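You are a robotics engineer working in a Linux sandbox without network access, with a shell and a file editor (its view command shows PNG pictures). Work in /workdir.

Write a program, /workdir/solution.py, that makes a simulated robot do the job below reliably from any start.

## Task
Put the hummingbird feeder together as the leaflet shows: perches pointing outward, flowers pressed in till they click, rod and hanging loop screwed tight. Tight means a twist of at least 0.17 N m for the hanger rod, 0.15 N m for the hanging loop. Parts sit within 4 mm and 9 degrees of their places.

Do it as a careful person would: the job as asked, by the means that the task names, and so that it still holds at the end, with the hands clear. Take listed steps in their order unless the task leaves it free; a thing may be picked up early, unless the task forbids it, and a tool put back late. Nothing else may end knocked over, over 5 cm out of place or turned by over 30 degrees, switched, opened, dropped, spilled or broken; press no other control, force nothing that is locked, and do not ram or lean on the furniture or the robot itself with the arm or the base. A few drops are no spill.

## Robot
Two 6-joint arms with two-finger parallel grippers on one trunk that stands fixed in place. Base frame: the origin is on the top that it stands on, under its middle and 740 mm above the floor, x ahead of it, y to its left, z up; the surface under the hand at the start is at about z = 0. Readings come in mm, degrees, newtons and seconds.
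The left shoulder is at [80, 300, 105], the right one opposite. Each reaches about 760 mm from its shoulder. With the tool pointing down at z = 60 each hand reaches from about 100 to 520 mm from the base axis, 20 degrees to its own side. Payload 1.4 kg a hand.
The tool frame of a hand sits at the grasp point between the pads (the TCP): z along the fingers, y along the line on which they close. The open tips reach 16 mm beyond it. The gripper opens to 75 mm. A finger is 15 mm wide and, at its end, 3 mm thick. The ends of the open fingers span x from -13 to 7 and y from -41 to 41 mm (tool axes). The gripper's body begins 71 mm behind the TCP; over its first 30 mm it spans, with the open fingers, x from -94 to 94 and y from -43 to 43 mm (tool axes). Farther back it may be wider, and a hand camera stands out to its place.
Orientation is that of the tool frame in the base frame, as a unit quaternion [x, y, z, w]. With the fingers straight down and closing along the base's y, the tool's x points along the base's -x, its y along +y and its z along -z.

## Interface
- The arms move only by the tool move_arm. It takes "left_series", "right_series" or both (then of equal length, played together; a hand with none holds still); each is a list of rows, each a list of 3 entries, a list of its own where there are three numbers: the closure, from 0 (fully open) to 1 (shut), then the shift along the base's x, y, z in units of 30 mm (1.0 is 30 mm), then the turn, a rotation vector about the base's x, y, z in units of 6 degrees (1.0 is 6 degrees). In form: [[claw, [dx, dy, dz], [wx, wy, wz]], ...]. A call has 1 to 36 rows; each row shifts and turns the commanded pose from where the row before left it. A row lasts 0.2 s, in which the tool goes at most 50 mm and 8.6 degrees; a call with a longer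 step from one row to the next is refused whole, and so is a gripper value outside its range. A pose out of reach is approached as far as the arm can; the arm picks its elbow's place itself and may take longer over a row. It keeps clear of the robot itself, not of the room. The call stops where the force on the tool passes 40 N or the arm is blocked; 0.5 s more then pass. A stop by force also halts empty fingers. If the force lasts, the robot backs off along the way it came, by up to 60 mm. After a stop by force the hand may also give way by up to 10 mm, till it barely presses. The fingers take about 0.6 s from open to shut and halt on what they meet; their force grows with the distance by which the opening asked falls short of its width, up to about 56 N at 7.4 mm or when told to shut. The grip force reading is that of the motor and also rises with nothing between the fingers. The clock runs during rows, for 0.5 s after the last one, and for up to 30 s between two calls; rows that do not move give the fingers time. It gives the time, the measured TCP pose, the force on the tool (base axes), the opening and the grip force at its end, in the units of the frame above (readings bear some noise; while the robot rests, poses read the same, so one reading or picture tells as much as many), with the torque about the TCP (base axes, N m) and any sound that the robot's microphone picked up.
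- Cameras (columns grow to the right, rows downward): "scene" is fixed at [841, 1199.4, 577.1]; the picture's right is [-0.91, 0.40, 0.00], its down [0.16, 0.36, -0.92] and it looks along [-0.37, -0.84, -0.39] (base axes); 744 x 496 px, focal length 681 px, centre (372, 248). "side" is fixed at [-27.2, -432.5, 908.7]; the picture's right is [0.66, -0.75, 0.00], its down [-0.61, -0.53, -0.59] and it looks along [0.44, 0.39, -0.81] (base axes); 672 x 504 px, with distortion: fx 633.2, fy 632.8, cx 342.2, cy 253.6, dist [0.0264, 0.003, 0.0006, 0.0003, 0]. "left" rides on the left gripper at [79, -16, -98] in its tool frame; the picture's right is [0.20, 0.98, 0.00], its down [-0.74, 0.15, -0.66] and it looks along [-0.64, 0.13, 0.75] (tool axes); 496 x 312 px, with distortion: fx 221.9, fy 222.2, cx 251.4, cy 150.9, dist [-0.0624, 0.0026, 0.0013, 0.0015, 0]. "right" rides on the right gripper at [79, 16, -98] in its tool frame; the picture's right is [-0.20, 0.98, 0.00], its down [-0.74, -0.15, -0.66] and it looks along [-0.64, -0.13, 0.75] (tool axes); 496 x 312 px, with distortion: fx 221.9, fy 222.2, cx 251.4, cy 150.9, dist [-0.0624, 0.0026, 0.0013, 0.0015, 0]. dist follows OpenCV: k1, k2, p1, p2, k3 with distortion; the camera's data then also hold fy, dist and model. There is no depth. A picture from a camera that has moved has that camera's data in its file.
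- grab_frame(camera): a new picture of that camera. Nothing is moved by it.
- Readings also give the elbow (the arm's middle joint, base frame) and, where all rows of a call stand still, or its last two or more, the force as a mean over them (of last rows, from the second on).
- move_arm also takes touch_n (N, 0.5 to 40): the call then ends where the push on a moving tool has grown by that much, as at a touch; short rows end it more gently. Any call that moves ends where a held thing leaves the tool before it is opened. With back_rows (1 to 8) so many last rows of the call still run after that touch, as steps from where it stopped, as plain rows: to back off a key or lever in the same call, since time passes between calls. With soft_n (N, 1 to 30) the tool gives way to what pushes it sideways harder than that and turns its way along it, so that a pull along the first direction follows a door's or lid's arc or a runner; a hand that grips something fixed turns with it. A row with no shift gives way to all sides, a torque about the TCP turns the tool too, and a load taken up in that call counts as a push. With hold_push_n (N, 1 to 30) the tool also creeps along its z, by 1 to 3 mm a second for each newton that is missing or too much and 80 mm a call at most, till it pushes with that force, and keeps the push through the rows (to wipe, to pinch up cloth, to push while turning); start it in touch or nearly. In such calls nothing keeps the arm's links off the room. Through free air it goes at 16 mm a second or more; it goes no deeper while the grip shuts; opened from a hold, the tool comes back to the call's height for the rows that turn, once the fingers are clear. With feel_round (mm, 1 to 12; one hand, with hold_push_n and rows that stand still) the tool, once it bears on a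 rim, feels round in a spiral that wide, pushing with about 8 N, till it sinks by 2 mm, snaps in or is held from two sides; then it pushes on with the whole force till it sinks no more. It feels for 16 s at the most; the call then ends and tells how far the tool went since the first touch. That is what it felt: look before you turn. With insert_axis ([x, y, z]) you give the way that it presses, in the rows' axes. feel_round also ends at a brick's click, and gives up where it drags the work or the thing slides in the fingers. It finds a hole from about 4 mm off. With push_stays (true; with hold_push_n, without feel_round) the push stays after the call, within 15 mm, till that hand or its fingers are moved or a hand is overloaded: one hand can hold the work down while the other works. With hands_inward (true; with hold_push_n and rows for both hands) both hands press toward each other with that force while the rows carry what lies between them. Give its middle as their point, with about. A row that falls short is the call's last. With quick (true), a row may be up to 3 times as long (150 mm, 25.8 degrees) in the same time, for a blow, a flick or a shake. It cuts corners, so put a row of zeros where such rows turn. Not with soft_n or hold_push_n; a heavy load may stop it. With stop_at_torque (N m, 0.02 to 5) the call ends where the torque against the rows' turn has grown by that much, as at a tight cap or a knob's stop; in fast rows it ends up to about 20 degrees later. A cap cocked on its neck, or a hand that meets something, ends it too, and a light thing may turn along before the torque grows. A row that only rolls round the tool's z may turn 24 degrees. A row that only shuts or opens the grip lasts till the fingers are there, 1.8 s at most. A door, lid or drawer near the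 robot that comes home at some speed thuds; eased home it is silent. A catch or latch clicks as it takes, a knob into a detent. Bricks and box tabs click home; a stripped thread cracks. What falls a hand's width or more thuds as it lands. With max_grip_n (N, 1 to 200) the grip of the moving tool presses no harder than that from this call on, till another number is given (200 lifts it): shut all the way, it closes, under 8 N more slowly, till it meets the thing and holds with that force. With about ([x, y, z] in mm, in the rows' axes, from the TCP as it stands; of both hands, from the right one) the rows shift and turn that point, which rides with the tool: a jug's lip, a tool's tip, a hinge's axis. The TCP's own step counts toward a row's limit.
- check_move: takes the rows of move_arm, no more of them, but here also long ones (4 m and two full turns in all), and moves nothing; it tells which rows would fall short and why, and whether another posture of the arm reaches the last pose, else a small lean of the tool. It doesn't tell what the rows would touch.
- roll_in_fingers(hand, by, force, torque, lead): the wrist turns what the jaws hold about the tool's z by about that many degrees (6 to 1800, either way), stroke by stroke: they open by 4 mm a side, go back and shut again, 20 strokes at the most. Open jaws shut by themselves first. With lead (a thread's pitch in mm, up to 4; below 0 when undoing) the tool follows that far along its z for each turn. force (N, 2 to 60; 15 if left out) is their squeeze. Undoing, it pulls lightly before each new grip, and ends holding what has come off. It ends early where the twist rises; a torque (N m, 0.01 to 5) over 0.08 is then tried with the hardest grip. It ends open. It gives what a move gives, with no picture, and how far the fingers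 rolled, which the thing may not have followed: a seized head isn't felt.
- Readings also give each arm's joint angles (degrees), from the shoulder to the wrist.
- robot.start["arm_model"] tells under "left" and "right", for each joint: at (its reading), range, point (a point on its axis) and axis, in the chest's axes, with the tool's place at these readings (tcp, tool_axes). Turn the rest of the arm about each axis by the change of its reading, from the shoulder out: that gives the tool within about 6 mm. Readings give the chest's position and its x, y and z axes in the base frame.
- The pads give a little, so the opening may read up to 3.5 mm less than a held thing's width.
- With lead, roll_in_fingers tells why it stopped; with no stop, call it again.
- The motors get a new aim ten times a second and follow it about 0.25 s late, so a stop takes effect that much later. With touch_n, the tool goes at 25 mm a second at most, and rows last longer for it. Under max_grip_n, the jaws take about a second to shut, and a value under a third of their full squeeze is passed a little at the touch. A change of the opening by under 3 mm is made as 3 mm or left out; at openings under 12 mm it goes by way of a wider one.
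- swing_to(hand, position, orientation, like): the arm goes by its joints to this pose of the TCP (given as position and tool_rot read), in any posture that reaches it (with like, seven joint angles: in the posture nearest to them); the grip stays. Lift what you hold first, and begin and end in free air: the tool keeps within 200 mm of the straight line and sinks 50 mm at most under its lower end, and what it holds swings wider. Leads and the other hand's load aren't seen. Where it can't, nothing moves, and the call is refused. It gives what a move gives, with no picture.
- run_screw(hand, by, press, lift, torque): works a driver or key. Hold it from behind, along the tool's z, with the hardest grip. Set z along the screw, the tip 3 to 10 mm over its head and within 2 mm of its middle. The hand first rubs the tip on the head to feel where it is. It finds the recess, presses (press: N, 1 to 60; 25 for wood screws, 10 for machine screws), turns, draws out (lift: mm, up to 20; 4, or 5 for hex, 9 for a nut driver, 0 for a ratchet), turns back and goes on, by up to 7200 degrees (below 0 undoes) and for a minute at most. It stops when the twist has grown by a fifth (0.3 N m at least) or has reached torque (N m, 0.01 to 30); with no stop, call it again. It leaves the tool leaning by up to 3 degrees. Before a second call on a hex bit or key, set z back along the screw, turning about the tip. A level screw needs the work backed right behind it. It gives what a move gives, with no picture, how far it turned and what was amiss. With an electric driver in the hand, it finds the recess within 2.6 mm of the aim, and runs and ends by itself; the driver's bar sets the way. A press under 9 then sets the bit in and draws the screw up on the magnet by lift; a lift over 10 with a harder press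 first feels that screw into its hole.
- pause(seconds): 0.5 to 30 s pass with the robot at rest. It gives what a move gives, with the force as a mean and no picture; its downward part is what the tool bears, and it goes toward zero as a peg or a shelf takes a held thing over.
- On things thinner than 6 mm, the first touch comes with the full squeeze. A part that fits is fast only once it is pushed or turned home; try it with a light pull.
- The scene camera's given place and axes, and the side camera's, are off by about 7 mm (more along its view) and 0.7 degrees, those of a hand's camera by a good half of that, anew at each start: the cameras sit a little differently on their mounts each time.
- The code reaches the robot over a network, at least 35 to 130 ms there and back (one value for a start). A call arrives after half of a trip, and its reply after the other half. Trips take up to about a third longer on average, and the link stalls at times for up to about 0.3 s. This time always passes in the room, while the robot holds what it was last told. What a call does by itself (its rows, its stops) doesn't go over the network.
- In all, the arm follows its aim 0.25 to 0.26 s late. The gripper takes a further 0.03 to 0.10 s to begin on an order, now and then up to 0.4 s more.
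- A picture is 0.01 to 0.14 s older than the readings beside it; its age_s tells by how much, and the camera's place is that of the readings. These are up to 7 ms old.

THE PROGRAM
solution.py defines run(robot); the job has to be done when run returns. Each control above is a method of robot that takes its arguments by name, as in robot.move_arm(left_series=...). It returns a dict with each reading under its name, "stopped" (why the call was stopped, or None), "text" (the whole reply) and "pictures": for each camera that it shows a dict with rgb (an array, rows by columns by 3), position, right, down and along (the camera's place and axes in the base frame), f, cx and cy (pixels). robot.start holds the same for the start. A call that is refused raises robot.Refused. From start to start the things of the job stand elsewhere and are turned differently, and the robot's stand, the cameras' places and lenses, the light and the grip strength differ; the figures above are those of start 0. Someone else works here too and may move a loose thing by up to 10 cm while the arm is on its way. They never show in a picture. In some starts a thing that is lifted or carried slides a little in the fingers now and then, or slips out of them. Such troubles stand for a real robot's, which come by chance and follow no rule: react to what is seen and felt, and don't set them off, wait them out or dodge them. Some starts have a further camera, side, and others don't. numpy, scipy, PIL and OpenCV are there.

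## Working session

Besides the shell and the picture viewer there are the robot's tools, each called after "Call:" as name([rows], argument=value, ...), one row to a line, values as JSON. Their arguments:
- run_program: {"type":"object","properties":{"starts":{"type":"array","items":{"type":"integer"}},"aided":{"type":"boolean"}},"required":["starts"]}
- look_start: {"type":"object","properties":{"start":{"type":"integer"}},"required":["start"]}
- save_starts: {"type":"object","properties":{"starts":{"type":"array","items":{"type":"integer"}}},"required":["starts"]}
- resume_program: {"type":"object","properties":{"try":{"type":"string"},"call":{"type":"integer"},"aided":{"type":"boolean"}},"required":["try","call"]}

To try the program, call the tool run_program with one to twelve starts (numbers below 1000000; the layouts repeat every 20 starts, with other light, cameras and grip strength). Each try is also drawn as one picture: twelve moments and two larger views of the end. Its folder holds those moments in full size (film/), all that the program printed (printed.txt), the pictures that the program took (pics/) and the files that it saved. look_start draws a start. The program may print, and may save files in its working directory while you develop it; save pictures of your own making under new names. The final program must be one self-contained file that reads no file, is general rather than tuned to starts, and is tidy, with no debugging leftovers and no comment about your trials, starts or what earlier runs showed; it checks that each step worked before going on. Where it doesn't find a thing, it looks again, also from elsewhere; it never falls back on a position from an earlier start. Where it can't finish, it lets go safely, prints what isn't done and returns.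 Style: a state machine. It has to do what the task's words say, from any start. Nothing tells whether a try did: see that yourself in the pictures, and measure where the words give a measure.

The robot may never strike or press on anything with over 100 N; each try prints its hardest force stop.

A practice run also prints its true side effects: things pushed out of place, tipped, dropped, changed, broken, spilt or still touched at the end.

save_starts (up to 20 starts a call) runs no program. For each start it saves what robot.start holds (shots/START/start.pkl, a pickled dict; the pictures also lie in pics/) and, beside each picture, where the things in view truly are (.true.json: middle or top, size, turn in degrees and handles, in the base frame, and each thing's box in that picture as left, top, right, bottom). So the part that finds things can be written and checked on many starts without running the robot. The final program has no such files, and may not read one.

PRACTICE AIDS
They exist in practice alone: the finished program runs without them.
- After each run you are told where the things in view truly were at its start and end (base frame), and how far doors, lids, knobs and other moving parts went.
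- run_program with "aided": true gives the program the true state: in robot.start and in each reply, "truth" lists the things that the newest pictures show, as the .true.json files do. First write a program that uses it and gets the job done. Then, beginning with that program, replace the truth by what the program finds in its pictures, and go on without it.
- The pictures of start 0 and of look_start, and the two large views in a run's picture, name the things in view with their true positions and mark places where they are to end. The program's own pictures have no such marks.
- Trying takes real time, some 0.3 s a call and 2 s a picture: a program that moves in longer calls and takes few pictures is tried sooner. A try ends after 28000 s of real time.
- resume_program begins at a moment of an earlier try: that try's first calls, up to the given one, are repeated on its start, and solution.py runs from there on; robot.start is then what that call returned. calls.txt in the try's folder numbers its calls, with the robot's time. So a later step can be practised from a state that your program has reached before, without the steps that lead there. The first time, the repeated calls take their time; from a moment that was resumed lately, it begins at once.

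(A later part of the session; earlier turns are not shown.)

```bash
cd /workdir && cat src/p30_body.py src/p40_arm.py src/p50_world.py
```

```text
# ---------------------------------------------------------------- the arms' geometry
SIDES = {"left": 1, "right": -1}
LOWEST = np.array([-148, -88, 2, -88, -88, -118]) * DEG
HIGHEST = np.array([148, 118, 175, 88, 88, 118]) * DEG
WRIST_TO_TCP = np.array([44.0, 0.0, 166.2])
FOREARM, FOREARM_BEND = np.hypot(60, 245), np.arctan2(60, 245)
WIDEST = 75.0

# A finger in slices along the tool's z: z, back edge, front edge, inner face, outer face.
FINGER_SLICES = np.array([[-55, -82, 6.8, 4.0, 23.0], [-48, -64, 6.7, 3.2, 21.8], [-33, -46.2, 6.7, 2.0, 15.7],
                          [-18, -33.5, 6.9, 1.2, 8.7], [-3, -18.8, 6.4, 0.0, 5.6], [8, -9.7, 6.4, 0.0, 3.9],
                          [13, -4.9, 6.6, 0.0, 2.5], [14, -2.2, 4.5, 0.0, 2.0]])


def spins(axis, angles):
    """A stack of rotations about one axis of the frame."""
    i, j = (axis + 1) % 3, (axis + 2) % 3
    T = np.tile(np.eye(4), (len(angles), 1, 1))
    T[:, i, i] = T[:, j, j] = np.cos(angles)
    T[:, j, i] = np.sin(angles)
    T[:, i, j] = -T[:, j, i]
    return T


def link_frames(side, Q):
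    """Frames of the upper arm, forearm, wrist, wrist's end and tool for rows of joint angles."""
    a, b, c, d, e, f = np.atleast_2d(Q).T
    upper = shift(60, 300 * side) @ spins(2, a) @ shift(20, 0, 105) @ spins(1, b)
    fore = upper @ shift(z=264) @ spins(1, c)
    wrist = fore @ shift(-60, 0, 245) @ spins(1, d)
    end = wrist @ shift(z=74) @ spins(0, -e)
    return upper, fore, wrist, end, end @ spins(2, f) @ shift(*WRIST_TO_TCP)


def forward(side, q):
    return link_frames(side, q)[-1][0]


def inverse(side, T):
    """Joint angles for a tool pose or a stack of them; NaN where the arm is too short."""
    R = T[..., :3, :3]
    W = T[..., :3, 3] - R @ WRIST_TO_TCP - (60, 300 * side, 0)
    a = np.arctan2(W[..., 1], W[..., 0])
    ahead = np.cos(a)[..., None] * R[..., 0, :] + np.sin(a)[..., None] * R[..., 1, :]
    across = np.cos(a)[..., None] * R[..., 1, :] - np.sin(a)[..., None] * R[..., 0, :]
    pitch = np.arctan2(ahead[..., 2], R[..., 2, 2]) % (2 * np.pi)
    r = np.hypot(W[..., 0], W[..., 1]) - 20 - 74 * np.sin(pitch)
    z = W[..., 2] - 105 - 74 * np.cos(pitch)
    cosine = (r * r + z * z - 264 ** 2 - FOREARM ** 2) / (2 * 264 * FOREARM)
    bend = np.arccos(np.where(np.abs(cosine) < 1, cosine, np.nan))
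    b = np.arctan2(r, z) - np.arctan2(FOREARM * np.sin(bend), 264 + FOREARM * np.cos(bend))
    c = bend + FOREARM_BEND
    return np.stack([a, b, c, pitch - b - c, np.arcsin(np.clip(across[..., 2], -1, 1)),
                     np.arctan2(across[..., 0], across[..., 1])], -1)


def room_in_joints(Q):
    """Degrees left to the nearest joint limit or to the stretched elbow."""
    room = np.minimum(np.minimum(Q - LOWEST, HIGHEST - Q).min(-1), Q[..., 2] - FOREARM_BEND - 15 * DEG) / DEG
    return np.where(np.isnan(room), -99.0, room)


def jacobian(side, q):
    """Shift (mm) and turn of the tool for a radian of each joint."""
    T = link_frames(side, q + 1e-5 * np.vstack([np.zeros(6), np.eye(6)]))[-1]
    turn = T[1:, :3, :3] @ T[0, :3, :3].T
    return np.c_[T[1:, :3, 3] - T[0, :3, 3], turn[:, 2, 1], turn[:, 0, 2], turn[:, 1, 0]].T / 1e-5


def weight_torques(side, q):
    """About what the arm's own weight does to each joint, in N m."""
    _, fore, wrist, _, tool = link_frames(side, q + 1e-4 * np.vstack([np.zeros(6), np.eye(6)]))
    height = 0.9 * (tool @ (-35, 0, -100, 1))[:, 2] + 1.2 * wrist[:, 2, 3] + 1.5 * fore[:, 2, 3]
    return (height[0] - height[1:]) * 98.1


def finger_mesh(width, material=FINGER):
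    return union([loft([rect(back, front, *sorted((s * (width / 2 + inner), s * (width / 2 + outer))), z)
                        for z, back, front, inner, outer in FINGER_SLICES], material) for s in (1, -1)])


def jaw_base_mesh(width):
    return box(-90, 7.5, -width / 2 - 25, width / 2 + 25, -62, -46, FINGER) + box(-90, 10, -50, 50, -85, -58, FINGER)


def string_of_balls(start, end, radius, count):
    return np.c_[np.linspace(start, end, count), np.full(count, float(radius))]


def finger_balls():
    """Balls (x, y, z, radius) that fill the finger on the +y side of shut jaws."""
    balls = []
    for z in (13.5, 10, 6, 1.5, -4, -10, -17, -25, -34, -44, -54):
        back, front, inner, outer = (np.interp(z, FINGER_SLICES[:, 0], FINGER_SLICES[:, k]) for k in range(1, 5))
        r, y = (outer - inner) / 2, (outer + inner) / 2
        balls.append(string_of_balls((back + r, y, z), (front - r, y, z), r, int((front - back) / (2.5 + 1.3 * r)) + 1))
    return np.vstack(balls)


FINGER_BALLS = finger_balls()
LINK_BALLS = [string_of_balls((0, 0, 30), (0, 0, 264), 45, 5),
              np.vstack([string_of_balls((-60, 0, 30), (-60, 0, 190), 38, 4), [[-60, 0, 245, 45]]]),
              np.array([[-50, 0, 74, 42], [0, 0, 45, 36]], float),
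              np.array([[0, 0, 0, 38], [0, 0, 40, 36]], float)]


def hand_balls(side, width):
    """Balls that fill the fingers, the gripper's body and its camera, in the tool's frame."""
    finger = FINGER_BALLS + (0, width / 2, 0, 0)
    rail = [(x, y, -72, 14) for x in (-78, -55, -32, -5) for y in (-34, -12, 12, 34)]
    rest = [(-44, 0, -98, 36), (-75, 0, -95, 20), (5, -6 * side, -110, 8), (25, -9 * side, -110, 8),
            (45, -12 * side, -110, 8), (62, -14 * side, -110, 8), (88, -18 * side, -108, 21)]
    return np.vstack([finger, finger * (1, -1, 1, 1), rail, rest])


def carry(frames, balls):
    """Balls in each of a stack of frames."""
    centres = balls[:, :3] @ frames[:, :3, :3].transpose(0, 2, 1) + frames[:, None, :3, 3]
    return np.concatenate([centres, np.broadcast_to(balls[:, 3:], centres.shape[:2] + (1,))], -1)


def stated_mount(side):
    return stated_pose({"right": (0.202 * side, 0.979, 0), "down": (-0.739, 0.153 * side, -0.657),
                        "along": (-0.643, 0.132 * side, 0.754), "position": (78.7, -16.2 * side, -98.8)})


# ---------------------------------------------------------------- moving an arm
STIFFNESS = np.array([80, 80, 80, 10, 10, 10.0])                 # N m for a radian
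FRICTION = np.array([0.29, 0.32, 0.32, 0.52, 0.58, 0.48]) * DEG  # how far an unloaded joint trails its aim
DRAG = 0.115 / STIFFNESS                                         # and how much farther for a N m of load
GIVE = np.array([0.04, 0.04, 0.05, 0.33, 0.7, 0.4]) * DEG        # unread bending for a N m
PLAY = np.array([0.1, 0.05, 0.01, 0.01, 0.03, 0.05]) * DEG       # unread slack in the gears
RUN_UP = np.array([1.2, 1.2, 1.2, 1.8, 1.8, 1.8]) * DEG
FREE, NOD = np.zeros(6), np.eye(6)[1]


class Trouble(Exception):
    """A step did not work out; the state machine decides what to try next."""


class Lag:
    """How far each joint comes to rest behind its aim, learnt as the arm moves."""

    def __init__(self):
        self.weights = np.tile([1.0, 0.0, 0.0], (6, 1))
        self.doubt = np.tile(np.diag([0.15, 0.4, 0.12 * DEG]) ** 2, (6, 1, 1))

    @staticmethod
    def terms(load, direction):
        return np.stack([direction * (FRICTION + DRAG * np.abs(load)), DRAG * load, np.ones_like(load)], -1)

    def expect(self, load, direction):
        return (self.terms(load, direction) * self.weights).sum(-1)

    def learn(self, joints, load, direction, lag):
        misses = np.clip(lag - self.expect(load, direction), -0.5 * DEG, 0.5 * DEG)
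        for k in np.flatnonzero(joints):
            terms = self.terms(load, direction)[k]
            gain = self.doubt[k] @ terms / (terms @ self.doubt[k] @ terms + (0.18 * DEG) ** 2)
            self.weights[k] += gain * misses[k]
            self.doubt[k] += np.diag([0.01, 0.02, 0.015 * DEG]) ** 2 - np.outer(gain, terms @ self.doubt[k])


class Arm:
    """One arm. Poses are true ones: the readings are corrected by what calibration has found."""

    def __init__(self, robot, name):
        self.robot, self.name, self.side = robot, name, SIDES[name]
        self.base, self.offsets, self.mount = np.eye(4), np.zeros(6), stated_mount(self.side)
        self.lag, self.direction = Lag(), np.zeros(6)
        self.push = FREE               # force and torque that the tool is told to exert
        self.closure, self.squeeze = 0.0, 200
        self.load = self.hold = None   # the thing in the fingers, and its pose in the tool's frame
        self.heard, self.white = "", None   # sounds so far; the table's colour in this arm's camera
        self.foot = np.array([60.0, 300 * self.side])
        self.take(robot.start)
        self.aim = self.read.copy()

    def take(self, reply):
        self.reply, key = reply, self.name + "_"
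        self.read = inverse(self.side, pose(Rotation.from_quat(reply[key + "tool_rot"]).as_matrix(), reply[key + "position"]))
        self.felt = np.r_[reply.get(key + "mean force", reply[key + "wrist_force"]), reply[key + "ft_torque"]]
        self.width = reply[key + "grip_width"]
        self.heard += " " + str(reply.get("heard", ""))

    def torques(self, q, wrench):
        return jacobian(self.side, q).T @ (wrench * [1e-3, 1e-3, 1e-3, 1, 1, 1]) if wrench.any() else np.zeros(6)

    @property
    def bent(self):
        """The joint angles as read, with the bending and slack that the motors don't see."""
        load = weight_torques(self.side, self.read) - self.torques(self.read, self.push)
        return self.read + GIVE * load - PLAY * self.direction

    @property
    def q(self):
        return self.bent + self.offsets

    @property
    def pose(self):
        return self.tools(self.q)[0]

    def tools(self, Q):
        return self.base @ link_frames(self.side, Q)[-1]

    def reach(self, tools):
        return inverse(self.side, inv(self.base) @ tools)

    def body(self, Q, tool_balls):
        """Balls that fill the whole arm, for each of some postures."""
        return np.concatenate([carry(self.base @ F, balls) for F, balls in zip(link_frames(self.side, Q), LINK_BALLS + [tool_balls])], 1)

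    def balls(self, width=None):
        balls = hand_balls(self.side, self.width if width is None else width)
        return balls if self.load is None else np.vstack([balls, carry(self.hold[None], self.load.kind.balls)[0]])

    def resync(self):
        """Gives the arm an absolute aim where it stands, in free air."""
        T = forward(self.side, self.read)
        self.aim = self.read.copy()
        self.take(self.robot.swing_to(hand=self.name, position=T[:3, 3].tolist(),
                                      orientation=Rotation.from_matrix(T[:3, :3]).as_quat().tolist()))

    def rows(self, aims):
        rows, before = [], forward(self.side, self.aim)
        for T in link_frames(self.side, aims)[-1]:
            step, turn = (T[:3, 3] - before[:3, 3]) / 30, rotvec(T[:3, :3] @ before[:3, :3].T) / (6 * DEG)
            parts = int(max(norm(step) / 1.6, norm(turn) / 1.4)) + 1
            rows += [[self.closure, (step / parts).tolist(), (turn / parts).tolist()]] * parts
            before = T
        return rows

    def send(self, aims, still=2, **extra):
        """Plays joint aims, one a row; raises Trouble if the robot did not go through with them."""
        aims = np.clip(aims, LOWEST + 0.3 * DEG, HIGHEST - 0.3 * DEG)
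        rows = self.rows(aims) + [[self.closure, [0, 0, 0], [0, 0, 0]]] * still
        for first in range(0, len(rows), 36):
            reply = self.robot.move_arm(**{self.name + "_series": rows[first:first + 36]}, max_grip_n=self.squeeze, **extra)
            self.take(reply)
            short = [k for k in reply if "out of reach" in k]
            if reply["stopped"] or short:
                self.aim = self.read.copy()
                raise Trouble(f"the {self.name} arm was stopped: {reply['stopped'] or short[0]}")
        self.aim = aims[-1].copy()

    def follow(self, path, push=None, still=2, free=True, **extra):
        """Goes through true joint angles, each joint led by its lag, while what the tool exerts goes over to push."""
        push = self.push if push is None else push
        at, run, aims = self.q, np.zeros(6), []
        for q, share in zip(path, np.linspace(0, 1, len(path) + 1)[1:]):
            effort = self.torques(q, self.push + share * (push - self.push))
            load = weight_torques(self.side, q) - effort
            step = np.where(np.abs(q - at) > 0.06 * DEG, q - at, 0)
            run = np.where(step * run < 0, step, run + step)
            at, self.direction = at + step, np.where(run, np.sign(run), self.direction)
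            aims.append(q - self.offsets - GIVE * load + PLAY * self.direction + effort / STIFFNESS
                        + self.lag.expect(load, np.clip(run / (0.15 * DEG), -1, 1)))
        self.push = push
        self.send(np.array(aims), still, **extra)
        if free and still >= 2 and not push.any():
            self.lag.learn(np.abs(run) > 0.7 * DEG, load, self.direction, self.aim - self.read)

    def straight(self, A, B, step=8.0, turn=3.0):
        """Joint angles along the straight way between two poses."""
        count = int(max(np.array(gap(A, B)) / (step, turn))) + 1
        path = self.reach(np.array([blend(A, B, (k + 1) / count) for k in range(count)]))
        if room_in_joints(path).min() < -4:
            raise Trouble(f"the {self.name} arm cannot go straight there")
        return path

    def line(self, T, step=8.0, **how):
        self.follow(self.straight(self.pose, T, step), **how)

    def travel(self, corners):
        """Goes by the joints through corner postures, easing in and out of each leg."""
        path, at = [], self.q
        for q in corners:
            tools = self.tools(np.linspace(at, q, 9))
            length = np.sum([gap(A, B) for A, B in zip(tools, tools[1:])], 0)
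            count = int(max(length / (32, 6.2))) + 2
            t = np.arange(1, count + 1) / count
            path += list(at + (t - 0.5 * np.sin(2 * np.pi * t) / (2 * np.pi))[:, None] * (q - at))
            at = q
        self.follow(np.array(path))

    def lever(self, q, tip):
        """How a point of the tool moves for a radian of each joint."""
        points = self.tools(q + 1e-4 * np.vstack([np.zeros(6), np.eye(6)])) @ np.r_[tip, 1]
        return (points[1:, :3] - points[0, :3]).T / 1e-4

    def hover(self, T, tip, height=3.5, tolerance=0.45):
        """Stops where a nod of the shoulder alone brings the tool's tip to where pose T has it.

        The joints stick on small corrections, so every attempt is a fresh run-up."""
        target, lead = apply(T, tip), np.zeros(3)
        J = self.lever(self.reach(T), tip)
        signs = np.array([1, 1, 1, -1, -np.sign(J[:, 0] @ J[:, 4]) or 1, 1])
        run_up = signs * RUN_UP
        run_up[1] += max(J[2] @ run_up + 5, 0) / -J[2, 1]
        for attempt in range(9):
            q = self.reach(moved(T, lead)) + NOD * height / J[2, 1]
            self.follow(q - np.outer([1, 1, 0.6, 0.3, 0.1, 0], run_up))
            miss = apply(self.pose, tip) - target
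            miss -= J[:, 1] * miss[2] / J[2, 1]
            if norm(miss) < tolerance + 0.06 * attempt:
                break
            lead -= miss / (attempt + 2)

    def nod(self, tip, height):
        """Lowers the tool's tip to a height by the shoulder alone."""
        turn = (height - apply(self.pose, tip)[2]) / self.lever(self.q, tip)[2, 1]
        self.follow(self.q + np.outer(np.linspace(0, turn, 5)[1:], NOD), free=False)

    def grip(self, width, squeeze=200):
        self.closure, self.squeeze = float(np.clip(1 - width / WIDEST, 0, 1)), squeeze
        self.send(self.aim[None], 2)

    def picture(self):
        view = View(self.robot.grab_frame(camera=self.name)["pictures"][self.name])
        view.arm, view.bent, view.opening = self, self.bent, self.width
        return view
# ---------------------------------------------------------------- things and the room they take
def block(x0, x1, y0, y1, z0, z1, T=np.eye(4)):
    low, high = np.array([x0, y0, z0], float), np.array([x1, y1, z1], float)
    return inv(T @ shift(*(low + high) / 2)), (high - low) / 2, 0.0, np.inf


def drum(r, z0, z1, T=np.eye(4), wall=np.inf):
    return block(-r, r, -r, r, z0, z1, T)[:2] + (r, wall)


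def distance_to(solids, points):
    """Signed distance from points to the nearest of some blocks and drums."""
    nearest = np.full(len(points), np.inf)
    for frame, half, rounding, wall in solids:
        x, y, z = (np.abs(apply(frame, points)) - half + (rounding, rounding, 0)).T
        flat = np.hypot(np.maximum(x, 0), np.maximum(y, 0)) + np.minimum(np.maximum(x, y), 0) - rounding
        flat = np.maximum(flat, -flat - wall)
        nearest = np.minimum(nearest, np.hypot(np.maximum(flat, 0), np.maximum(z, 0)) + np.minimum(np.maximum(flat, z), 0))
    return nearest


class Kind:
    """A sort of thing: its mesh for the cameras and its solids for keeping clear of it."""

    def __init__(self, name, mesh, solids, repeat=0, rests=()):
        self.name, self.mesh, self.solids, self.material = name, mesh, solids, mesh.material[0]
        self.repeat = repeat   # degrees about its axis after which it looks the same; 0 if it is round
        self.rests = [unit(up) for up in rests]   # what points up in the ways it lies by itself; the handiest first
        self.centre = (mesh.V.min(0) + mesh.V.max(0)) / 2
        self.size = np.linalg.norm(mesh.V - self.centre, axis=1).max()
        ends = mesh.V[mesh.edges()[0]]
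        points = np.vstack([ends[:, 0] + t * (ends[:, 1] - ends[:, 0]) for t in (0, 0.25, 0.5, 0.75)])
        points = points[np.unique(np.round(points / (self.size / 3.5)), axis=0, return_index=True)[1]]
        self.balls = np.c_[points, np.full(len(points), 2.0)]


QUARTERS = [pose(rz(k * np.pi / 2)) for k in range(4)]
BASIN = Kind("basin", make_basin(), [drum(71.1, 0, RIM_Z, wall=8), drum(64, 0, 7.8), block(-7, 7, -7, 7, 0, 51.6), drum(3, 0, 67.3)]
             + [block(64, 94.7, -9, 9, 8, SOCKET_Z, T) for T in QUARTERS], 90, [UP])
COVER = Kind("cover", make_cover(), [drum(74.5, 0, 5.7), drum(16.8, 0, 19.4)], 90, [UP, -UP])
FLOWER = Kind("flower", make_flower(), [drum(4, 0, 12), drum(15.5, 11.9, 20.5)], 72, [UP, -UP, (0.67, 0, 0.74)])
PERCH = Kind("perch", make_perch(), [block(-4, 4, -4, 4, 0, 17), block(-6.6, 6.6, -6.6, 6.6, 17.3, 30.5), block(0, 32, -2.9, 2.9, 23, 28.8),
                                     block(29.1, 34.9, -21, 21, 23, 28.8)], 360, [(-0.61, 0, 0.79), (0.36, 0.93, 0), (0.36, -0.93, 0), (0.09, 0, -1)])
MOAT = Kind("moat", make_moat(), [drum(24.7, 0, 19.6)], 0, [UP, -UP])
ROD = Kind("rod", make_rod(), [drum(12.1, 0, 17), drum(3.8, 0, 72), drum(8.9, 71.6, 74.7), drum(2.8, 0, 106.2)], 0, [UP, (1, 0, -0.05)])
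LOOP = Kind("loop", make_loop(), [drum(9.9, 0, 17), drum(16.2, -2.6, 2.6, pose(rx(np.pi / 2), (0, 0, 32.4)))], 180, [(0.1, 0.97, -0.2), UP])
TRAY = Kind("tray", box(-58, 58, -115, 115, 0, 22, WOOD), [block(-58, 58, -115, 115, 0, 22)])
BOARD = Kind("board", box(-25, 25, -85, 85, 0, 12, WOOD), [block(-25, 25, -85, 85, 0, 12)] + [drum(2.5, 0, 21, shift(y=y)) for y in (-60, 60)])
LEAFLET = Kind("leaflet", loft([rect(0, 5, -210, 210, 0), rect(186, 191, -210, 210, 265)], PAPER),
               [block(-4, 150, -214, 214, 0, 335, pose(ry(35 * DEG)))])

# Room that the arms keep out of until the things that may stand in it have been found.
UNSEEN_PARTS = Kind("low parts", box(0, 900, -800, 800, 0, 45, NOTHING), [block(0, 900, -800, 800, 0, 45)])
UNSEEN_ROD = Kind("rod", box(260, 900, -800, 800, 0, 130, NOTHING), [block(260, 900, -800, 800, 0, 130)])
UNSEEN_LEAFLET = Kind("leaflet", box(485, 900, -800, 800, 0, 280, NOTHING), [block(0, 300, -800, 800, 0, 340, pose(ry(35 * DEG), (485, 0, 0)))])


class Thing:
    """Something on the table. Once it is mounted, place is its pose in the basin's frame."""

    def __init__(self, kind, T):
        self.kind, self.T, self.place = kind, T, None

    @property
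    def centre(self):
        return apply(self.T, self.kind.centre)


STAND = [drum(62, 0, 70), drum(28, 0, 900)] + [solid for T in (shift(60, 300), shift(60, -300))
                                               for solid in (drum(62, 0, 150, T), block(-38, 38, -102, 102, 0, 22, T))]


class World:
    def __init__(self, arms):
        self.arms, self.things = arms, []

    def all(self, kind):
        return [thing for thing in self.things if thing.kind is kind]

    def add(self, kind, T, views):
        self.things.append(Thing(kind, T))
        for view in views:
            view.explain(kind.mesh.at(T))
        return self.things[-1]

    def meshes_near(self, spot, radius, but=()):
        """The things that may hide something near a spot, as one mesh."""
        meshes = [thing.kind.mesh.at(thing.T) for thing in self.things if thing not in but and thing.kind.material != NOTHING
                  and distance_to(thing.kind.solids, apply(inv(thing.T), [(*spot[:2], 10)]))[0] < radius]
        return union(meshes) if meshes else None

    def drop(self, kind):
        self.things = [thing for thing in self.things if thing.kind is not kind]

    def room(self, points, but=()):
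        """The distance from points to the nearest thing or part of the robot's stand."""
        flat = points.reshape(-1, 3)
        distances = [distance_to(thing.kind.solids, apply(inv(thing.T), flat)) for thing in self.things if thing not in but]
        return np.min(distances + [distance_to(STAND, flat)], 0).reshape(points.shape[:-1])

    def other(self, arm):
        return next(a for a in self.arms if a is not arm)

    def look(self, arm):
        """A view through an arm's camera."""
        view = arm.picture()
        view.mate, view.white = self.other(arm).bent, arm.white
        return self.frame(view)

    def frame(self, view):
        """Works out where a view was taken from and what of the robot is in its way."""
        arm, mate = view.arm, self.other(view.arm)
        view.T = arm.tools(view.bent + arm.offsets)[0] @ arm.mount
        view.blockers = (finger_mesh(view.opening) + jaw_base_mesh(view.opening)).at(inv(arm.mount))
        own = arm.body(view.bent + arm.offsets, np.zeros((0, 4)))[0, :sum(map(len, LINK_BALLS[:2]))]
        view.hide(np.vstack([own, mate.body(view.mate + mate.offsets, hand_balls(mate.side, WIDEST))[0]]))
        return view

    def clearance(self, arm, Q, tool_balls, skip=(), other=True, far=45.0):
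        """For each posture, the least distance from the arm to the table, the things and the rest of the robot."""
        balls = arm.body(Q, tool_balls)
        centres, radii = balls[..., :3], balls[..., 3] + 0.4 * np.clip(balls[..., 3] - 4, 0, 10)
        room = np.minimum(centres[..., 2] - radii, far)
        carried = [a.load for a in self.arms]
        for thing in self.things:
            if thing not in skip and thing not in carried:
                close = ((centres - thing.centre) ** 2).sum(-1) < (thing.kind.size + radii + far) ** 2
                room[close] = np.minimum(room[close], distance_to(thing.kind.solids, apply(inv(thing.T), centres[close])) - radii[close])
        upper, links = len(LINK_BALLS[0]), sum(map(len, LINK_BALLS[:2]))
        close = centres[..., 0] < 125 + radii + far
        close[:, :links] = False
        room[close] = np.minimum(room[close], distance_to(STAND, centres[close]) - radii[close])
        big = links + np.flatnonzero(radii[0, links:] > 8)
        room = np.minimum(room.min(1), ball_gaps(balls[:, big], balls[:, :upper]))
        if other:
            mate = self.other(arm)
            theirs = mate.body(mate.q, mate.balls())
            room = np.minimum(room, ball_gaps(coarse(balls), coarse(theirs)) - 15)
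        return room

    def way(self, arm, goal, tool_balls):
        """Corner postures of a way to a goal posture, as high and wide of things as is handy."""
        start = arm.q
        ends = self.clearance(arm, np.array([start, goal]), tool_balls)

        def strain(a, b, wish):
            """The cost of a leg; infinite if it comes too near anything."""
            Q = np.linspace(a, b, int(np.abs((b - a) * LEVERS).sum() / 16) + 2)
            away = np.abs((Q[:, None] - [start, goal]) * LEVERS).sum(-1)
            need = np.minimum((np.minimum(ends, wish) - 1.5 + 0.005 * (wish - 5) * away).min(1), wish)
            room = self.clearance(arm, Q, tool_balls)
            return np.inf if (room < need).any() else 16 * (1 + 5 * (1 - room / 45)).sum()

        def cost(corners, wish):
            total = 60 * len(corners)
            for a, b in zip([start] + corners, corners):
                total += strain(a, b, wish) if total < np.inf else 0
            return total

        def lifted(q, share):
            return q + share * (RAISED - q) * (0, 1, 1, 0.5, 0, 0)

        def astray(q):
            return np.clip(lifted(q, random.uniform()) + random.normal(0, 0.3, 6) * random.uniform(), LOWEST + 0.1, HIGHEST - 0.1)

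        plain = [[goal], [lifted((start + goal) / 2, 0.4), goal]] + [[lifted(start, s), lifted(goal, s), goal] for s in (0.2, 0.45, 1)]
        random = np.random.default_rng(0)
        for wish in (16, 10, 5):
            for batch in range(5):
                ways = [[astray(start), astray(goal), goal] for _ in range(10)] if batch else plain
                costs = [cost(corners, wish) for corners in ways]
                if min(costs) < np.inf:
                    return ways[int(np.argmin(costs))]
        raise Trouble(f"no free way for the {arm.name} arm")

    def go(self, arm, goal):
        """Takes an arm to a tool pose or a posture through free air."""
        arm.travel(self.way(arm, goal if goal.ndim == 1 else arm.reach(goal), arm.balls()))

    def park(self, arm):
        q = RAISED + (arm.side * 40 * DEG, 0, 0, 0, 0, 0)
        if np.abs(arm.q - q).max() > 8 * DEG:
            self.go(arm, q)


RAISED = np.array([0, -22, 62, 75, 0, 0]) * DEG
LEVERS = np.array([450, 450, 400, 260, 180, 130.0])


def coarse(balls):
    """Fewer balls for the same body: the small ones are thinned out and swollen."""
    small = np.flatnonzero(balls[0, :, 3] <= 8)
    return np.concatenate([np.delete(balls, small, 1), balls[:, small[::5]] + (0, 0, 0, 5)], 1)


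def ball_gaps(A, B):
    """The least gap between two sets of balls, for each of a stack of postures."""
    squares = (A[..., :3] ** 2).sum(-1)[..., None] + (B[..., :3] ** 2).sum(-1)[:, None] - 2 * A[..., :3] @ B[..., :3].transpose(0, 2, 1)
    return (np.sqrt(np.maximum(squares, 0)) - A[..., 3:] - B[:, None, :, 3]).min((1, 2))
```

```bash
cd /workdir && cat src/p60_calib.py src/p70_find.py
```

```text
# ---------------------------------------------------------------- calibration
def vantages(world, arm, point, near, far, count=500, room=25.0, steepest=55, seed=0):
    """Postures, drawn at random, from which the hand's camera sees a point between the open fingers."""
    random = np.random.default_rng(seed)
    lean, toward, roll = random.uniform(0, 1, (3, count)) * [[steepest * DEG], [2 * np.pi], [2 * np.pi]]
    tools = spins(2, toward) @ spins(1, lean) @ spins(2, roll) @ pose(DOWNWARD)
    seen = np.c_[random.uniform(-0.12, 0.12, count), random.uniform(-0.38, -0.25, count), np.ones(count)]
    seen = apply(arm.mount, seen * random.uniform(near, far, (count, 1)))
    tools[:, :3, 3] = point - np.einsum("nij,nj->ni", tools[:, :3, :3], seen)
    eyes = (tools @ arm.mount)[:, :3, 3]
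    Q = arm.reach(tools)
    Q = Q[(room_in_joints(Q) > 6) & (np.abs(Q[:, 4]) < 62 * DEG) & (unit(eyes - point)[:, 2] > 0.5)]
    return Q[world.clearance(arm, Q, arm.balls()) >= room] if len(Q) else Q


def finger_shadow(arm):
    """The pixels of a hand's camera that its own open gripper covers, with a margin."""
    view = View(arm.robot.start["pictures"][arm.name], stated_mount(arm.side))
    return view, cv2.dilate(view.silhouette(finger_mesh(WIDEST) + jaw_base_mesh(WIDEST)), np.ones((17, 17), np.uint8)) > 0


def lookouts(world, arm, spots, count, seed=0):
    """High postures from which the hand's camera gets several good looks at each of some spots."""
    random = np.random.default_rng(seed)
    Q = random.uniform(np.array([-75, -40, 25, 20, -70, -112]) * DEG, np.array([75, 60, 120, 82, 70, 112]) * DEG, (12000, 6))
    cameras = arm.tools(Q) @ arm.mount
    Q = Q[(cameras[:, 2, 2] < -0.72) & (np.abs(cameras[:, 2, 3] - 340) < 110) & (room_in_joints(Q) > 5)][:500]
    Q = Q[world.clearance(arm, Q, arm.balls()) >= 35]
    view, shadow = finger_shadow(arm)
    quality = []
    for camera in arm.tools(Q) @ arm.mount:
        P = apply(inv(camera), spots)
        pixels, sight = view.pixels(P), spots - camera[:3, 3]
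        seen = view.inside(pixels, 18) & (P[:, 2] > 0.6 * np.linalg.norm(P, axis=1))
        seen[seen] = ~shadow[tuple(pixels[seen, ::-1].astype(int).T)]
        quality.append(seen * np.minimum(330 / np.linalg.norm(P, axis=1), 1) ** 2 * np.clip(-2.5 * unit(sight)[:, 2] - 0.8, 0, 1))
    chosen, wanted = [], np.ones(len(spots))
    while len(chosen) < min(count, len(Q)):
        apart = np.min([np.linalg.norm(Q - q, axis=1) for q in chosen] + [np.ones(len(Q))], 0)
        best = int(np.argmax(quality @ wanted * apart))
        chosen.append(Q[best])
        wanted = wanted * (1 - 0.7 * quality[best])
    return tour(arm.q, chosen)


def tour(start, postures):
    """Postures in a handy order."""
    order, left = [start], list(postures)
    while left:
        order.append(left.pop(int(np.abs((np.array(left) - order[-1]) * LEVERS).sum(1).argmin())))
    return order[1:]


def varied(Q, start, count):
    """Some of the postures, far apart from each other, in a handy order."""
    weights, chosen = np.array([1, 1, 1, 1.5, 1.5, 0.6]), [Q[np.linalg.norm(Q - Q.mean(0), axis=1).argmin()]]
    while len(chosen) < min(count, len(Q)):
        chosen.append(Q[np.linalg.norm((Q[:, None] - chosen) * weights, axis=2).min(1).argmax()])
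    return tour(start, chosen)


def handy(arm, Q, point, count):
    """Some of the postures that see a point from different sides and are quickly reached one after the other."""
    sight, chosen, taken = unit((arm.tools(Q) @ arm.mount)[:, :3, 3] - point), [arm.q], np.zeros(len(Q))
    while len(chosen) <= min(count, len(Q)):
        best = int(np.argmin(np.abs((Q - chosen[-1]) * LEVERS).sum(1) + 600 * (1 - sight[:, 2]) + taken))
        chosen.append(Q[best])
        taken = taken + 2000 * np.exp(-(1 - sight @ sight[best]) / 0.08)
    return chosen[1:]


def whitener(info, shift_mm, turn_deg):
    """Scales a pose's misfit by its uncertainty, with a floor for what the models leave out."""
    return np.linalg.cholesky(np.linalg.inv(np.linalg.inv(info) + np.linalg.inv(spread(shift_mm, turn_deg)))).T


def fit_fingers(arm, views):
    """Where an arm's own open fingers lie in its pictures, in the frame of the stated camera mount."""
    mount, mesh = stated_mount(arm.side), finger_mesh(WIDEST, BLACK)
    own = [copy.copy(view) for view in views if view.arm is arm and view.opening > WIDEST - 0.5][-6:]
    for view in own:
        view.T, view.blockers = mount, jaw_base_mesh(WIDEST).at(inv(mount))
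    return fit(own, mesh, np.eye(4), spread(4, 0.35), reach=16, centre=mount[:3, 3])


class Sighting:
    """A level-standing thing as fitted in one view, in the frame of that view's camera."""

    def __init__(self, view, thing, found):
        self.arm, self.bent, self.thing = view.arm, view.bent, thing
        self.T = inv(view.T) @ found.T
        self.scale = whitener(found.info, 0.4, 0.12) @ np.kron(np.eye(2), view.T[:3, :3])


CALIBRATION_SPREAD = np.r_[4, 4, 4, np.array([0.3, 0.3, 0.3, 0.7, 0.5, 0.5, 2.5, 2.5, 2.5, 0.3, 0.6]) * DEG, 4, 4, 4]


def arm_model(side, x):
    """Base, joint offsets and camera mount for parameters in units of their usual spread."""
    mount_shift, mount_turn, offsets, lean, tcp_shift = np.split(x * CALIBRATION_SPREAD, [3, 6, 12, 14])
    R, q = rx(lean[0]) @ ry(lean[1] - 0.8 * DEG), np.array([0, 25, 76, 79, 0, 0]) * DEG
    base = pose(R, forward(side, q)[:3, 3] + tcp_shift - R @ forward(side, q + offsets)[:3, 3])
    return base, offsets, shift(*mount_shift) @ stated_mount(side) @ pose(rotation(mount_turn))


def calibrate(arms, sightings, fingers):
    """Sets the arms' models and the things' poses so that all sightings agree. Returns each one's misfit."""
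    things = list(dict.fromkeys(s.thing for s in sightings))
    size = len(CALIBRATION_SPREAD)
    order = [k for arm in arms for k, s in enumerate(sightings) if s.arm is arm]

    def placed(x):
        return {thing: pose(rz(turn * DEG + heading(thing.T[:3, 0])), (thing.T[0, 3] + dx, thing.T[1, 3] + dy, 0))
                for thing, (dx, dy, turn) in zip(things, x[size * len(arms):].reshape(-1, 3))}

    def misfits(x):
        poses, seen, own = placed(x), [], []
        for arm, values in zip(arms, np.split(x[:size * len(arms)], len(arms))):
            base, offsets, mount = arm_model(arm.side, values)
            mine = [s for s in sightings if s.arm is arm]
            cameras = base @ link_frames(arm.side, np.array([s.bent for s in mine]) + offsets)[-1] @ mount
            expected, found = np.linalg.inv(cameras) @ [poses[s.thing] for s in mine], np.array([s.T for s in mine])
            shifts = [((a - b) @ np.r_[s.thing.kind.centre, 1])[:3] for a, b, s in zip(expected, found, mine)]
            turns = rotvec(expected[:, :3, :3] @ found[:, :3, :3].transpose(0, 2, 1))
            seen += [s.scale @ miss for s, miss in zip(mine, np.c_[shifts, turns])]
            stated = stated_mount(arm.side)
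            own.append(whitener(fingers[arm].info, 0.4, 0.25) @ difference(stated @ inv(mount), fingers[arm].T, stated[:3, 3]))
        return np.array(seen + own)

    x = np.zeros(size * len(arms) + 3 * len(things))
    weights = np.r_[np.ones(size * len(arms)), np.full(3 * len(things), 0.02)]
    for tolerance in (30, 2.5):
        x = least_squares(lambda x: np.r_[misfits(x).ravel(), x * weights], x, loss="cauchy", f_scale=tolerance, ftol=1e-4, max_nfev=25).x
    result = np.linalg.norm(misfits(x), axis=1)[np.argsort(order)]
    for thing, T in placed(x).items():
        thing.T = T
    for arm, values in zip(arms, np.split(x[:size * len(arms)], len(arms))):
        arm.base, arm.offsets, arm.mount = arm_model(arm.side, values)
    return result


# ---------------------------------------------------------------- finding things
SPACING = 4.0
TABLE = np.stack(np.meshgrid(np.arange(40, 720, SPACING), np.arange(-720, 720, SPACING), indexing="ij"), -1)


def on_table(z, cells=TABLE):
    return np.concatenate([cells, np.full(cells.shape[:-1] + (1,), float(z))], -1)


def agreement(views, images, points):
    """What the views, on average, show at some points; low where hardly any of them sees the point."""
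    total, weight = np.zeros(points.shape[:-1]), 0.15
    for view, image in zip(views, images):
        P = apply(inv(view.T), points.reshape(-1, 3))
        distance = np.linalg.norm(P, axis=1)
        pixels = view.pixels(P).reshape(points.shape[:-1] + (2,))
        seen = ((P[:, 2] > 0.55 * distance) * np.minimum(350 / distance, 1) ** 2).reshape(total.shape)
        seen = seen * view.inside(pixels) * sample(view.clear, pixels)
        total, weight = total + seen * sample(image, pixels), weight + seen
    return total / weight


def around(spot, radius):
    return np.linalg.norm(TABLE - spot[:2], axis=-1) < radius


def peaks(level, apart, least, most=12):
    """The cells of a map of the table that stand out, the highest first."""
    level, found = level.copy(), []
    while len(found) < most and level.max() > least:
        cell = np.unravel_index(level.argmax(), level.shape)
        found.append(cell)
        level[around(TABLE[cell], apart)] = 0
    return found


def smooth(image, sigma):
    return cv2.GaussianBlur(image, (0, 0), sigma)


def credit(found):
    return found.score * min(found.seen / 250, 1)


def sight_basin(view, mesh, T, turns=(0,)):
    """The basin, with what is on it, as one view has it, when the view's own pose may be some degrees off."""
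    if not view.inside(view.project(apply(T, BASIN.centre)), 25)[0]:
        return Fit(T)
    T = best_shift(view, mesh, T, 42)
    return max((fit([view], mesh, T @ pose(rz(turn * DEG)), spread(25, 8), reach=16, most=400) for turn in turns), key=credit)


def levelled(T):
    return pose(rz(heading(T[:3, 0])), (*T[:2, 3], 0))


def find_basin(views, mesh, facing=0.0):
    """The pose of the basin, turned by at most an eighth from a heading; None if it isn't seen."""
    colour = RED if RED in mesh.material else GREEN
    level = smooth(agreement(views, [view.chance(colour) for view in views], on_table(30)), 30 / SPACING)
    for cell in peaks(level, 120, 0.15, 4):
        T = pose(rz(facing), (*TABLE[cell], 0))
        found = max([Fit(T)] + [sight_basin(view, mesh, T, range(-45, 45, 15)) for view in best_views(views, apply(T, BASIN.centre), 3)], key=credit)
        if credit(found) > 0.6:
            return levelled(found.T)
    return None


def edge_probes(start, end, inward):
    """Points (x, y, z, weight) along both sides of an edge; those on the thing count for it, the others against."""
    line = np.linspace(start, end, int(norm(np.subtract(end, start)) / 12) + 1)
    return np.vstack([np.c_[line + k * np.array(inward), np.full(len(line), np.sign(k))] for k in (-14, -6, 6, 14)])


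def rim_probes(kind):
    x, y, z = kind.mesh.V.max(0)
    return np.vstack([edge_probes((s * x, -y, z), (s * x, y, z), (-s, 0, 0)) for s in (1, -1)]
                     + [edge_probes((-x, s * y, z), (x, s * y, z), (0, -s, 0)) for s in (1, -1)])


FURNISHINGS = [(TRAY, rim_probes(TRAY), range(-90, 90, 3)), (BOARD, rim_probes(BOARD), range(-90, 90, 3)),
               (LEAFLET, np.vstack([edge_probes((0, -210, 2), (0, 210, 2), (1, 0, 0))]
                                   + [edge_probes((0.7 * z - 12, s * 210, z), (0.7 * z + 12, s * 210, z), (0, -s, 0))
                                      for s in (1, -1) for z in (20, 45, 70)]), range(-45, 45, 2))]


def find_furnishing(views, kind, probes, turns):
    """Slides the probes of a large thing over the table; returns the best pose and how well it suits."""
    images = [view.news(kind.material) for view in views]
    levels = {z: agreement(views, images, on_table(z)) for z in set(probes[:, 2])}
    best, half = (0.0, None), int(kind.size / SPACING) + 6
    for turn in turns:
        cells = np.round((probes[:, :3] @ rz(turn * DEG).T)[:, :2] / SPACING).astype(int) + half
        score = 0
        for z, level in levels.items():
            kernel, rows = np.zeros((2 * half + 1,) * 2), probes[:, 2] == z
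            np.add.at(kernel, tuple(cells[rows].T), probes[rows, 3])
            score = score + cv2.filter2D(level, -1, kernel * 2 / len(probes), borderType=cv2.BORDER_CONSTANT)
        if score.max() > best[0]:
            best = score.max(), pose(rz(turn * DEG), (*TABLE[np.unravel_index(score.argmax(), score.shape)], 0))
    return best


def spread_directions(count):
    k = np.arange(count)
    return (spins(2, k * 2.39996) @ spins(1, np.arccos(1 - 2 * k / k[-1])))[:, :3, 2]


def attitudes(kind):
    """Groups of ways in which a part may be turned: any way at all, and then round each of its rests."""
    turns, tilts = spins(2, np.arange(0, 360, 18) * DEG), np.array([pose(align(UP, axis)) for axis in spread_directions(150)])
    return [(tilts[:, None] @ turns[:kind.repeat // 18 if kind.repeat > 90 else 1]).reshape(-1, 4, 4)] + [
        turns[:20 if abs(up[2]) < 0.9999 or kind.repeat > 90 else 1] @ pose(align(up, UP)) for up in kind.rests]


def surface_points(mesh, count):
    """Points spread evenly over a mesh, a little way under its surface."""
    random = np.random.default_rng(0)
    corners = mesh.V[mesh.F]
    area = np.linalg.norm(np.cross(corners[:, 1] - corners[:, 0], corners[:, 2] - corners[:, 0]), axis=1)
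    faces = random.choice(len(area), 20 * count, p=area / area.sum())
    points = (random.dirichlet(np.ones(3), len(faces))[:, :, None] * corners[faces]).sum(1) - mesh.N[faces]
    chosen, away = [], np.full(len(points), np.inf)
    while len(chosen) < count:
        chosen.append(points[away.argmax()])
        away = np.minimum(away, np.linalg.norm(points - chosen[-1], axis=1))
    return np.array(chosen)


def best_views(views, point, count):
    """Some good views of a point, from different directions."""
    worth, sight = np.array([view.worth(point) for view in views]), unit([view.T[:3, 3] - point for view in views])
    chosen = []
    while len(chosen) < count and worth.max() > 0.1:
        k = int(worth.argmax())
        chosen.append(views[k])
        worth *= 1 - 0.5 * np.exp(-(1 - sight @ sight[k]) / 0.05)
        worth[k] = 0
    return chosen


def coverage(views, gains, mesh):
    """The area (square mm) of its own colour that a mesh covers, less that of other colours, as the views have it."""
    middle = mesh.V.mean(0)
    return np.mean([cv2.sumElems(gain * view.silhouette(mesh))[0] * (apply(inv(view.T), middle)[2] / view.focal[0]) ** 2
                    for view, gain in zip(views, gains)])


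def likely_poses(views, kind, spot):
    """For each group of attitudes, poses near a spot in which a part lies within what the views show of its colour."""
    voxel, slack = kind.size / 12, 7
    side, height = np.arange(-13 - slack, 14 + slack) * voxel, np.arange(26 + int(40 / voxel) + 1) * voxel
    grid = np.stack(np.meshgrid(spot[0] + side, spot[1] + side, height, indexing="ij"), -1)
    volume = agreement(views, [smooth(view.news(kind.material), 0.8) for view in views], grid.reshape(len(side), -1, 3))
    volume, strides = volume.astype(np.float32).ravel(), np.array([len(side) * len(height), len(height), 1])
    groups = attitudes(kind)
    poses = np.vstack(groups)
    poses[:, :2, 3] = -(poses[:, :2, :3] @ kind.centre)
    poses[:, 2, 3] = -(poses[:, 2, :3] @ kind.mesh.V.T).min(1)
    points = surface_points(kind.mesh, 40) @ poses[:, :3, :3].transpose(0, 2, 1) + poses[:, None, :3, 3]
    cells = np.round(points / voxel + (13 + slack, 13 + slack, 0)).astype(int) @ strides
    steps = np.array(list(itertools.product(range(-slack, slack + 1), range(-slack, slack + 1), {round(z / voxel) for z in (0, 6, 12, 22, 40)})))
    scores = np.array([volume[cells + step @ strides].mean(1) - 0.04 * (step[2] > 0) for step in steps])
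    poses[:, :3, 3] += steps[scores.argmax(0)] * voxel + (*spot[:2], 0)
    ends = np.cumsum([len(group) for group in groups])
    return [group[np.argsort(-score)[:100]] for group, score in zip(np.split(poses, ends[:-1]), np.split(scores.max(0), ends[:-1]))]


def distinct(kind, poses, count):
    """The first few of some poses that differ clearly in how the part lies."""
    chosen = []
    for T in poses:
        if all((gap(T, other)[1] if kind.repeat > 90 else angle_between(T[:3, 2], other[:3, 2]) / DEG) > 28 for other in chosen):
            chosen.append(T)
        if len(chosen) == count:
            break
    return chosen


def locate(views, kind, spot, others):
    """Fits a part near a spot on the table, however it lies."""
    views = best_views(views, np.r_[spot[:2], 12], 6)
    if len(views) < 2:
        return Fit(None)
    groups, views = likely_poses(views, kind, spot), views[:4]
    gains = [(view.chance(kind.material) - 0.4) / 0.6 * view.clear * (1 - view.known) for view in views]
    poses = [T for group in groups for T in distinct(kind, sorted(group, key=lambda T: -coverage(views, gains, kind.mesh.at(T))),
                                                      4 if group is groups[0] else 2)]
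    fits = [fit(views, kind.mesh, T, spread(6, 12), others, reach=4, most=160) for T in poses]
    most = max([coverage(views, gains, kind.mesh.at(found.T)) for found in fits] + [1])

    def merit(found):
        mesh = kind.mesh.at(found.T)
        sunk, afloat = max(-mesh.V[:, 2].min() - 2, 0), max(mesh.V[:, 2].min() - 2, 0)
        rest = 0.1 * sunk + min(0.05 * afloat, 0.3 if others is None else 0.1) + 0.1 * (kind.repeat <= 90 and found.T[2, 2] < -0.5)
        return found.score + 2 * found.detail + coverage(views, gains, mesh) / most - rest

    found = max(fits, key=merit)
    turns = range(0, kind.repeat, 18) if 0 < kind.repeat <= 90 else [0]
    found = max([found] + [fit(views, kind.mesh, found.T @ pose(rz(turn * DEG)), spread(4, 10), others, reach=4, most=160) for turn in turns], key=merit)
    return found if coverage(views, gains, kind.mesh.at(found.T)) > 0 else Fit(None)


def colour_map(views, kind):
    """How much the views agree, at each cell of the table, on a small thing of a part's colour that is not yet accounted for."""
    images = [smooth(view.news(kind.material), 1.0) for view in views]
    level = np.max([agreement(views, images, on_table(z)) for z in (5, 16, 28, 44)], 0) ** 2
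    level = smooth(level, (20 if kind is COVER else 5) / SPACING) - smooth(level, 1.5 * kind.size / SPACING)
    return level * (distance_to(STAND, on_table(5).reshape(-1, 3)) > 2).reshape(level.shape)


def find_parts(world, views, kind, count, within=True):
    """Adds up to so many parts of a kind from the cells within the search; returns the spots that need a closer look."""
    level, doubtful = colour_map(views, kind) * within, []
    while count and len(doubtful) < 4 and level.max() > 0.03:
        spot = TABLE[np.unravel_index(level.argmax(), level.shape)]
        found = locate(views, kind, spot, world.meshes_near(spot, kind.size + 20))
        within = within & ~around(spot, 0.7 * kind.size)
        if found.score > 0.66:
            world.add(kind, found.T, views)
            count -= 1
            level = colour_map(views, kind) if count else level
        else:
            doubtful.append((found.score + level.max(), spot))
        level = level * within
    return [spot for _, spot in sorted(doubtful, key=lambda pair: -pair[0])]


def refit(views, thing, T, others, reach=14):
    """Fits a part that should lie about at pose T, nearly as high and as tilted."""
    T = best_shift(views[0], thing.kind.mesh, T, reach, others) if reach else T
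    return fit(views, thing.kind.mesh, T, spread((8, 8, 2), (4, 4, 8)), others, prior=thing.T)


def fit_held(view, arm):
    """Fits the thing in an arm's fingers; it may have swung round the line on which they close."""
    mesh, tool = arm.load.kind.mesh, arm.pose
    tolerance = spread((2.5, 1, 2.5), (3, 8, 3), tool[:3, :3])
    found = fit([view], mesh, tool @ arm.hold, tolerance, centre=apply(inv(arm.hold), (0, 0, 9)))
    if found.score < 0.7:
        guesses = [turned(tool @ arm.hold, rotation(tool[:3, 1] * swing * DEG), apply(tool, (0, 0, 9))) for swing in (0, -15, 15, -35, 35)]
        found = max([found] + [fit([view], mesh, best_shift(view, mesh, T, 16), tolerance / 3, prior=T) for T in guesses], key=lambda f: f.score)
    return found
```

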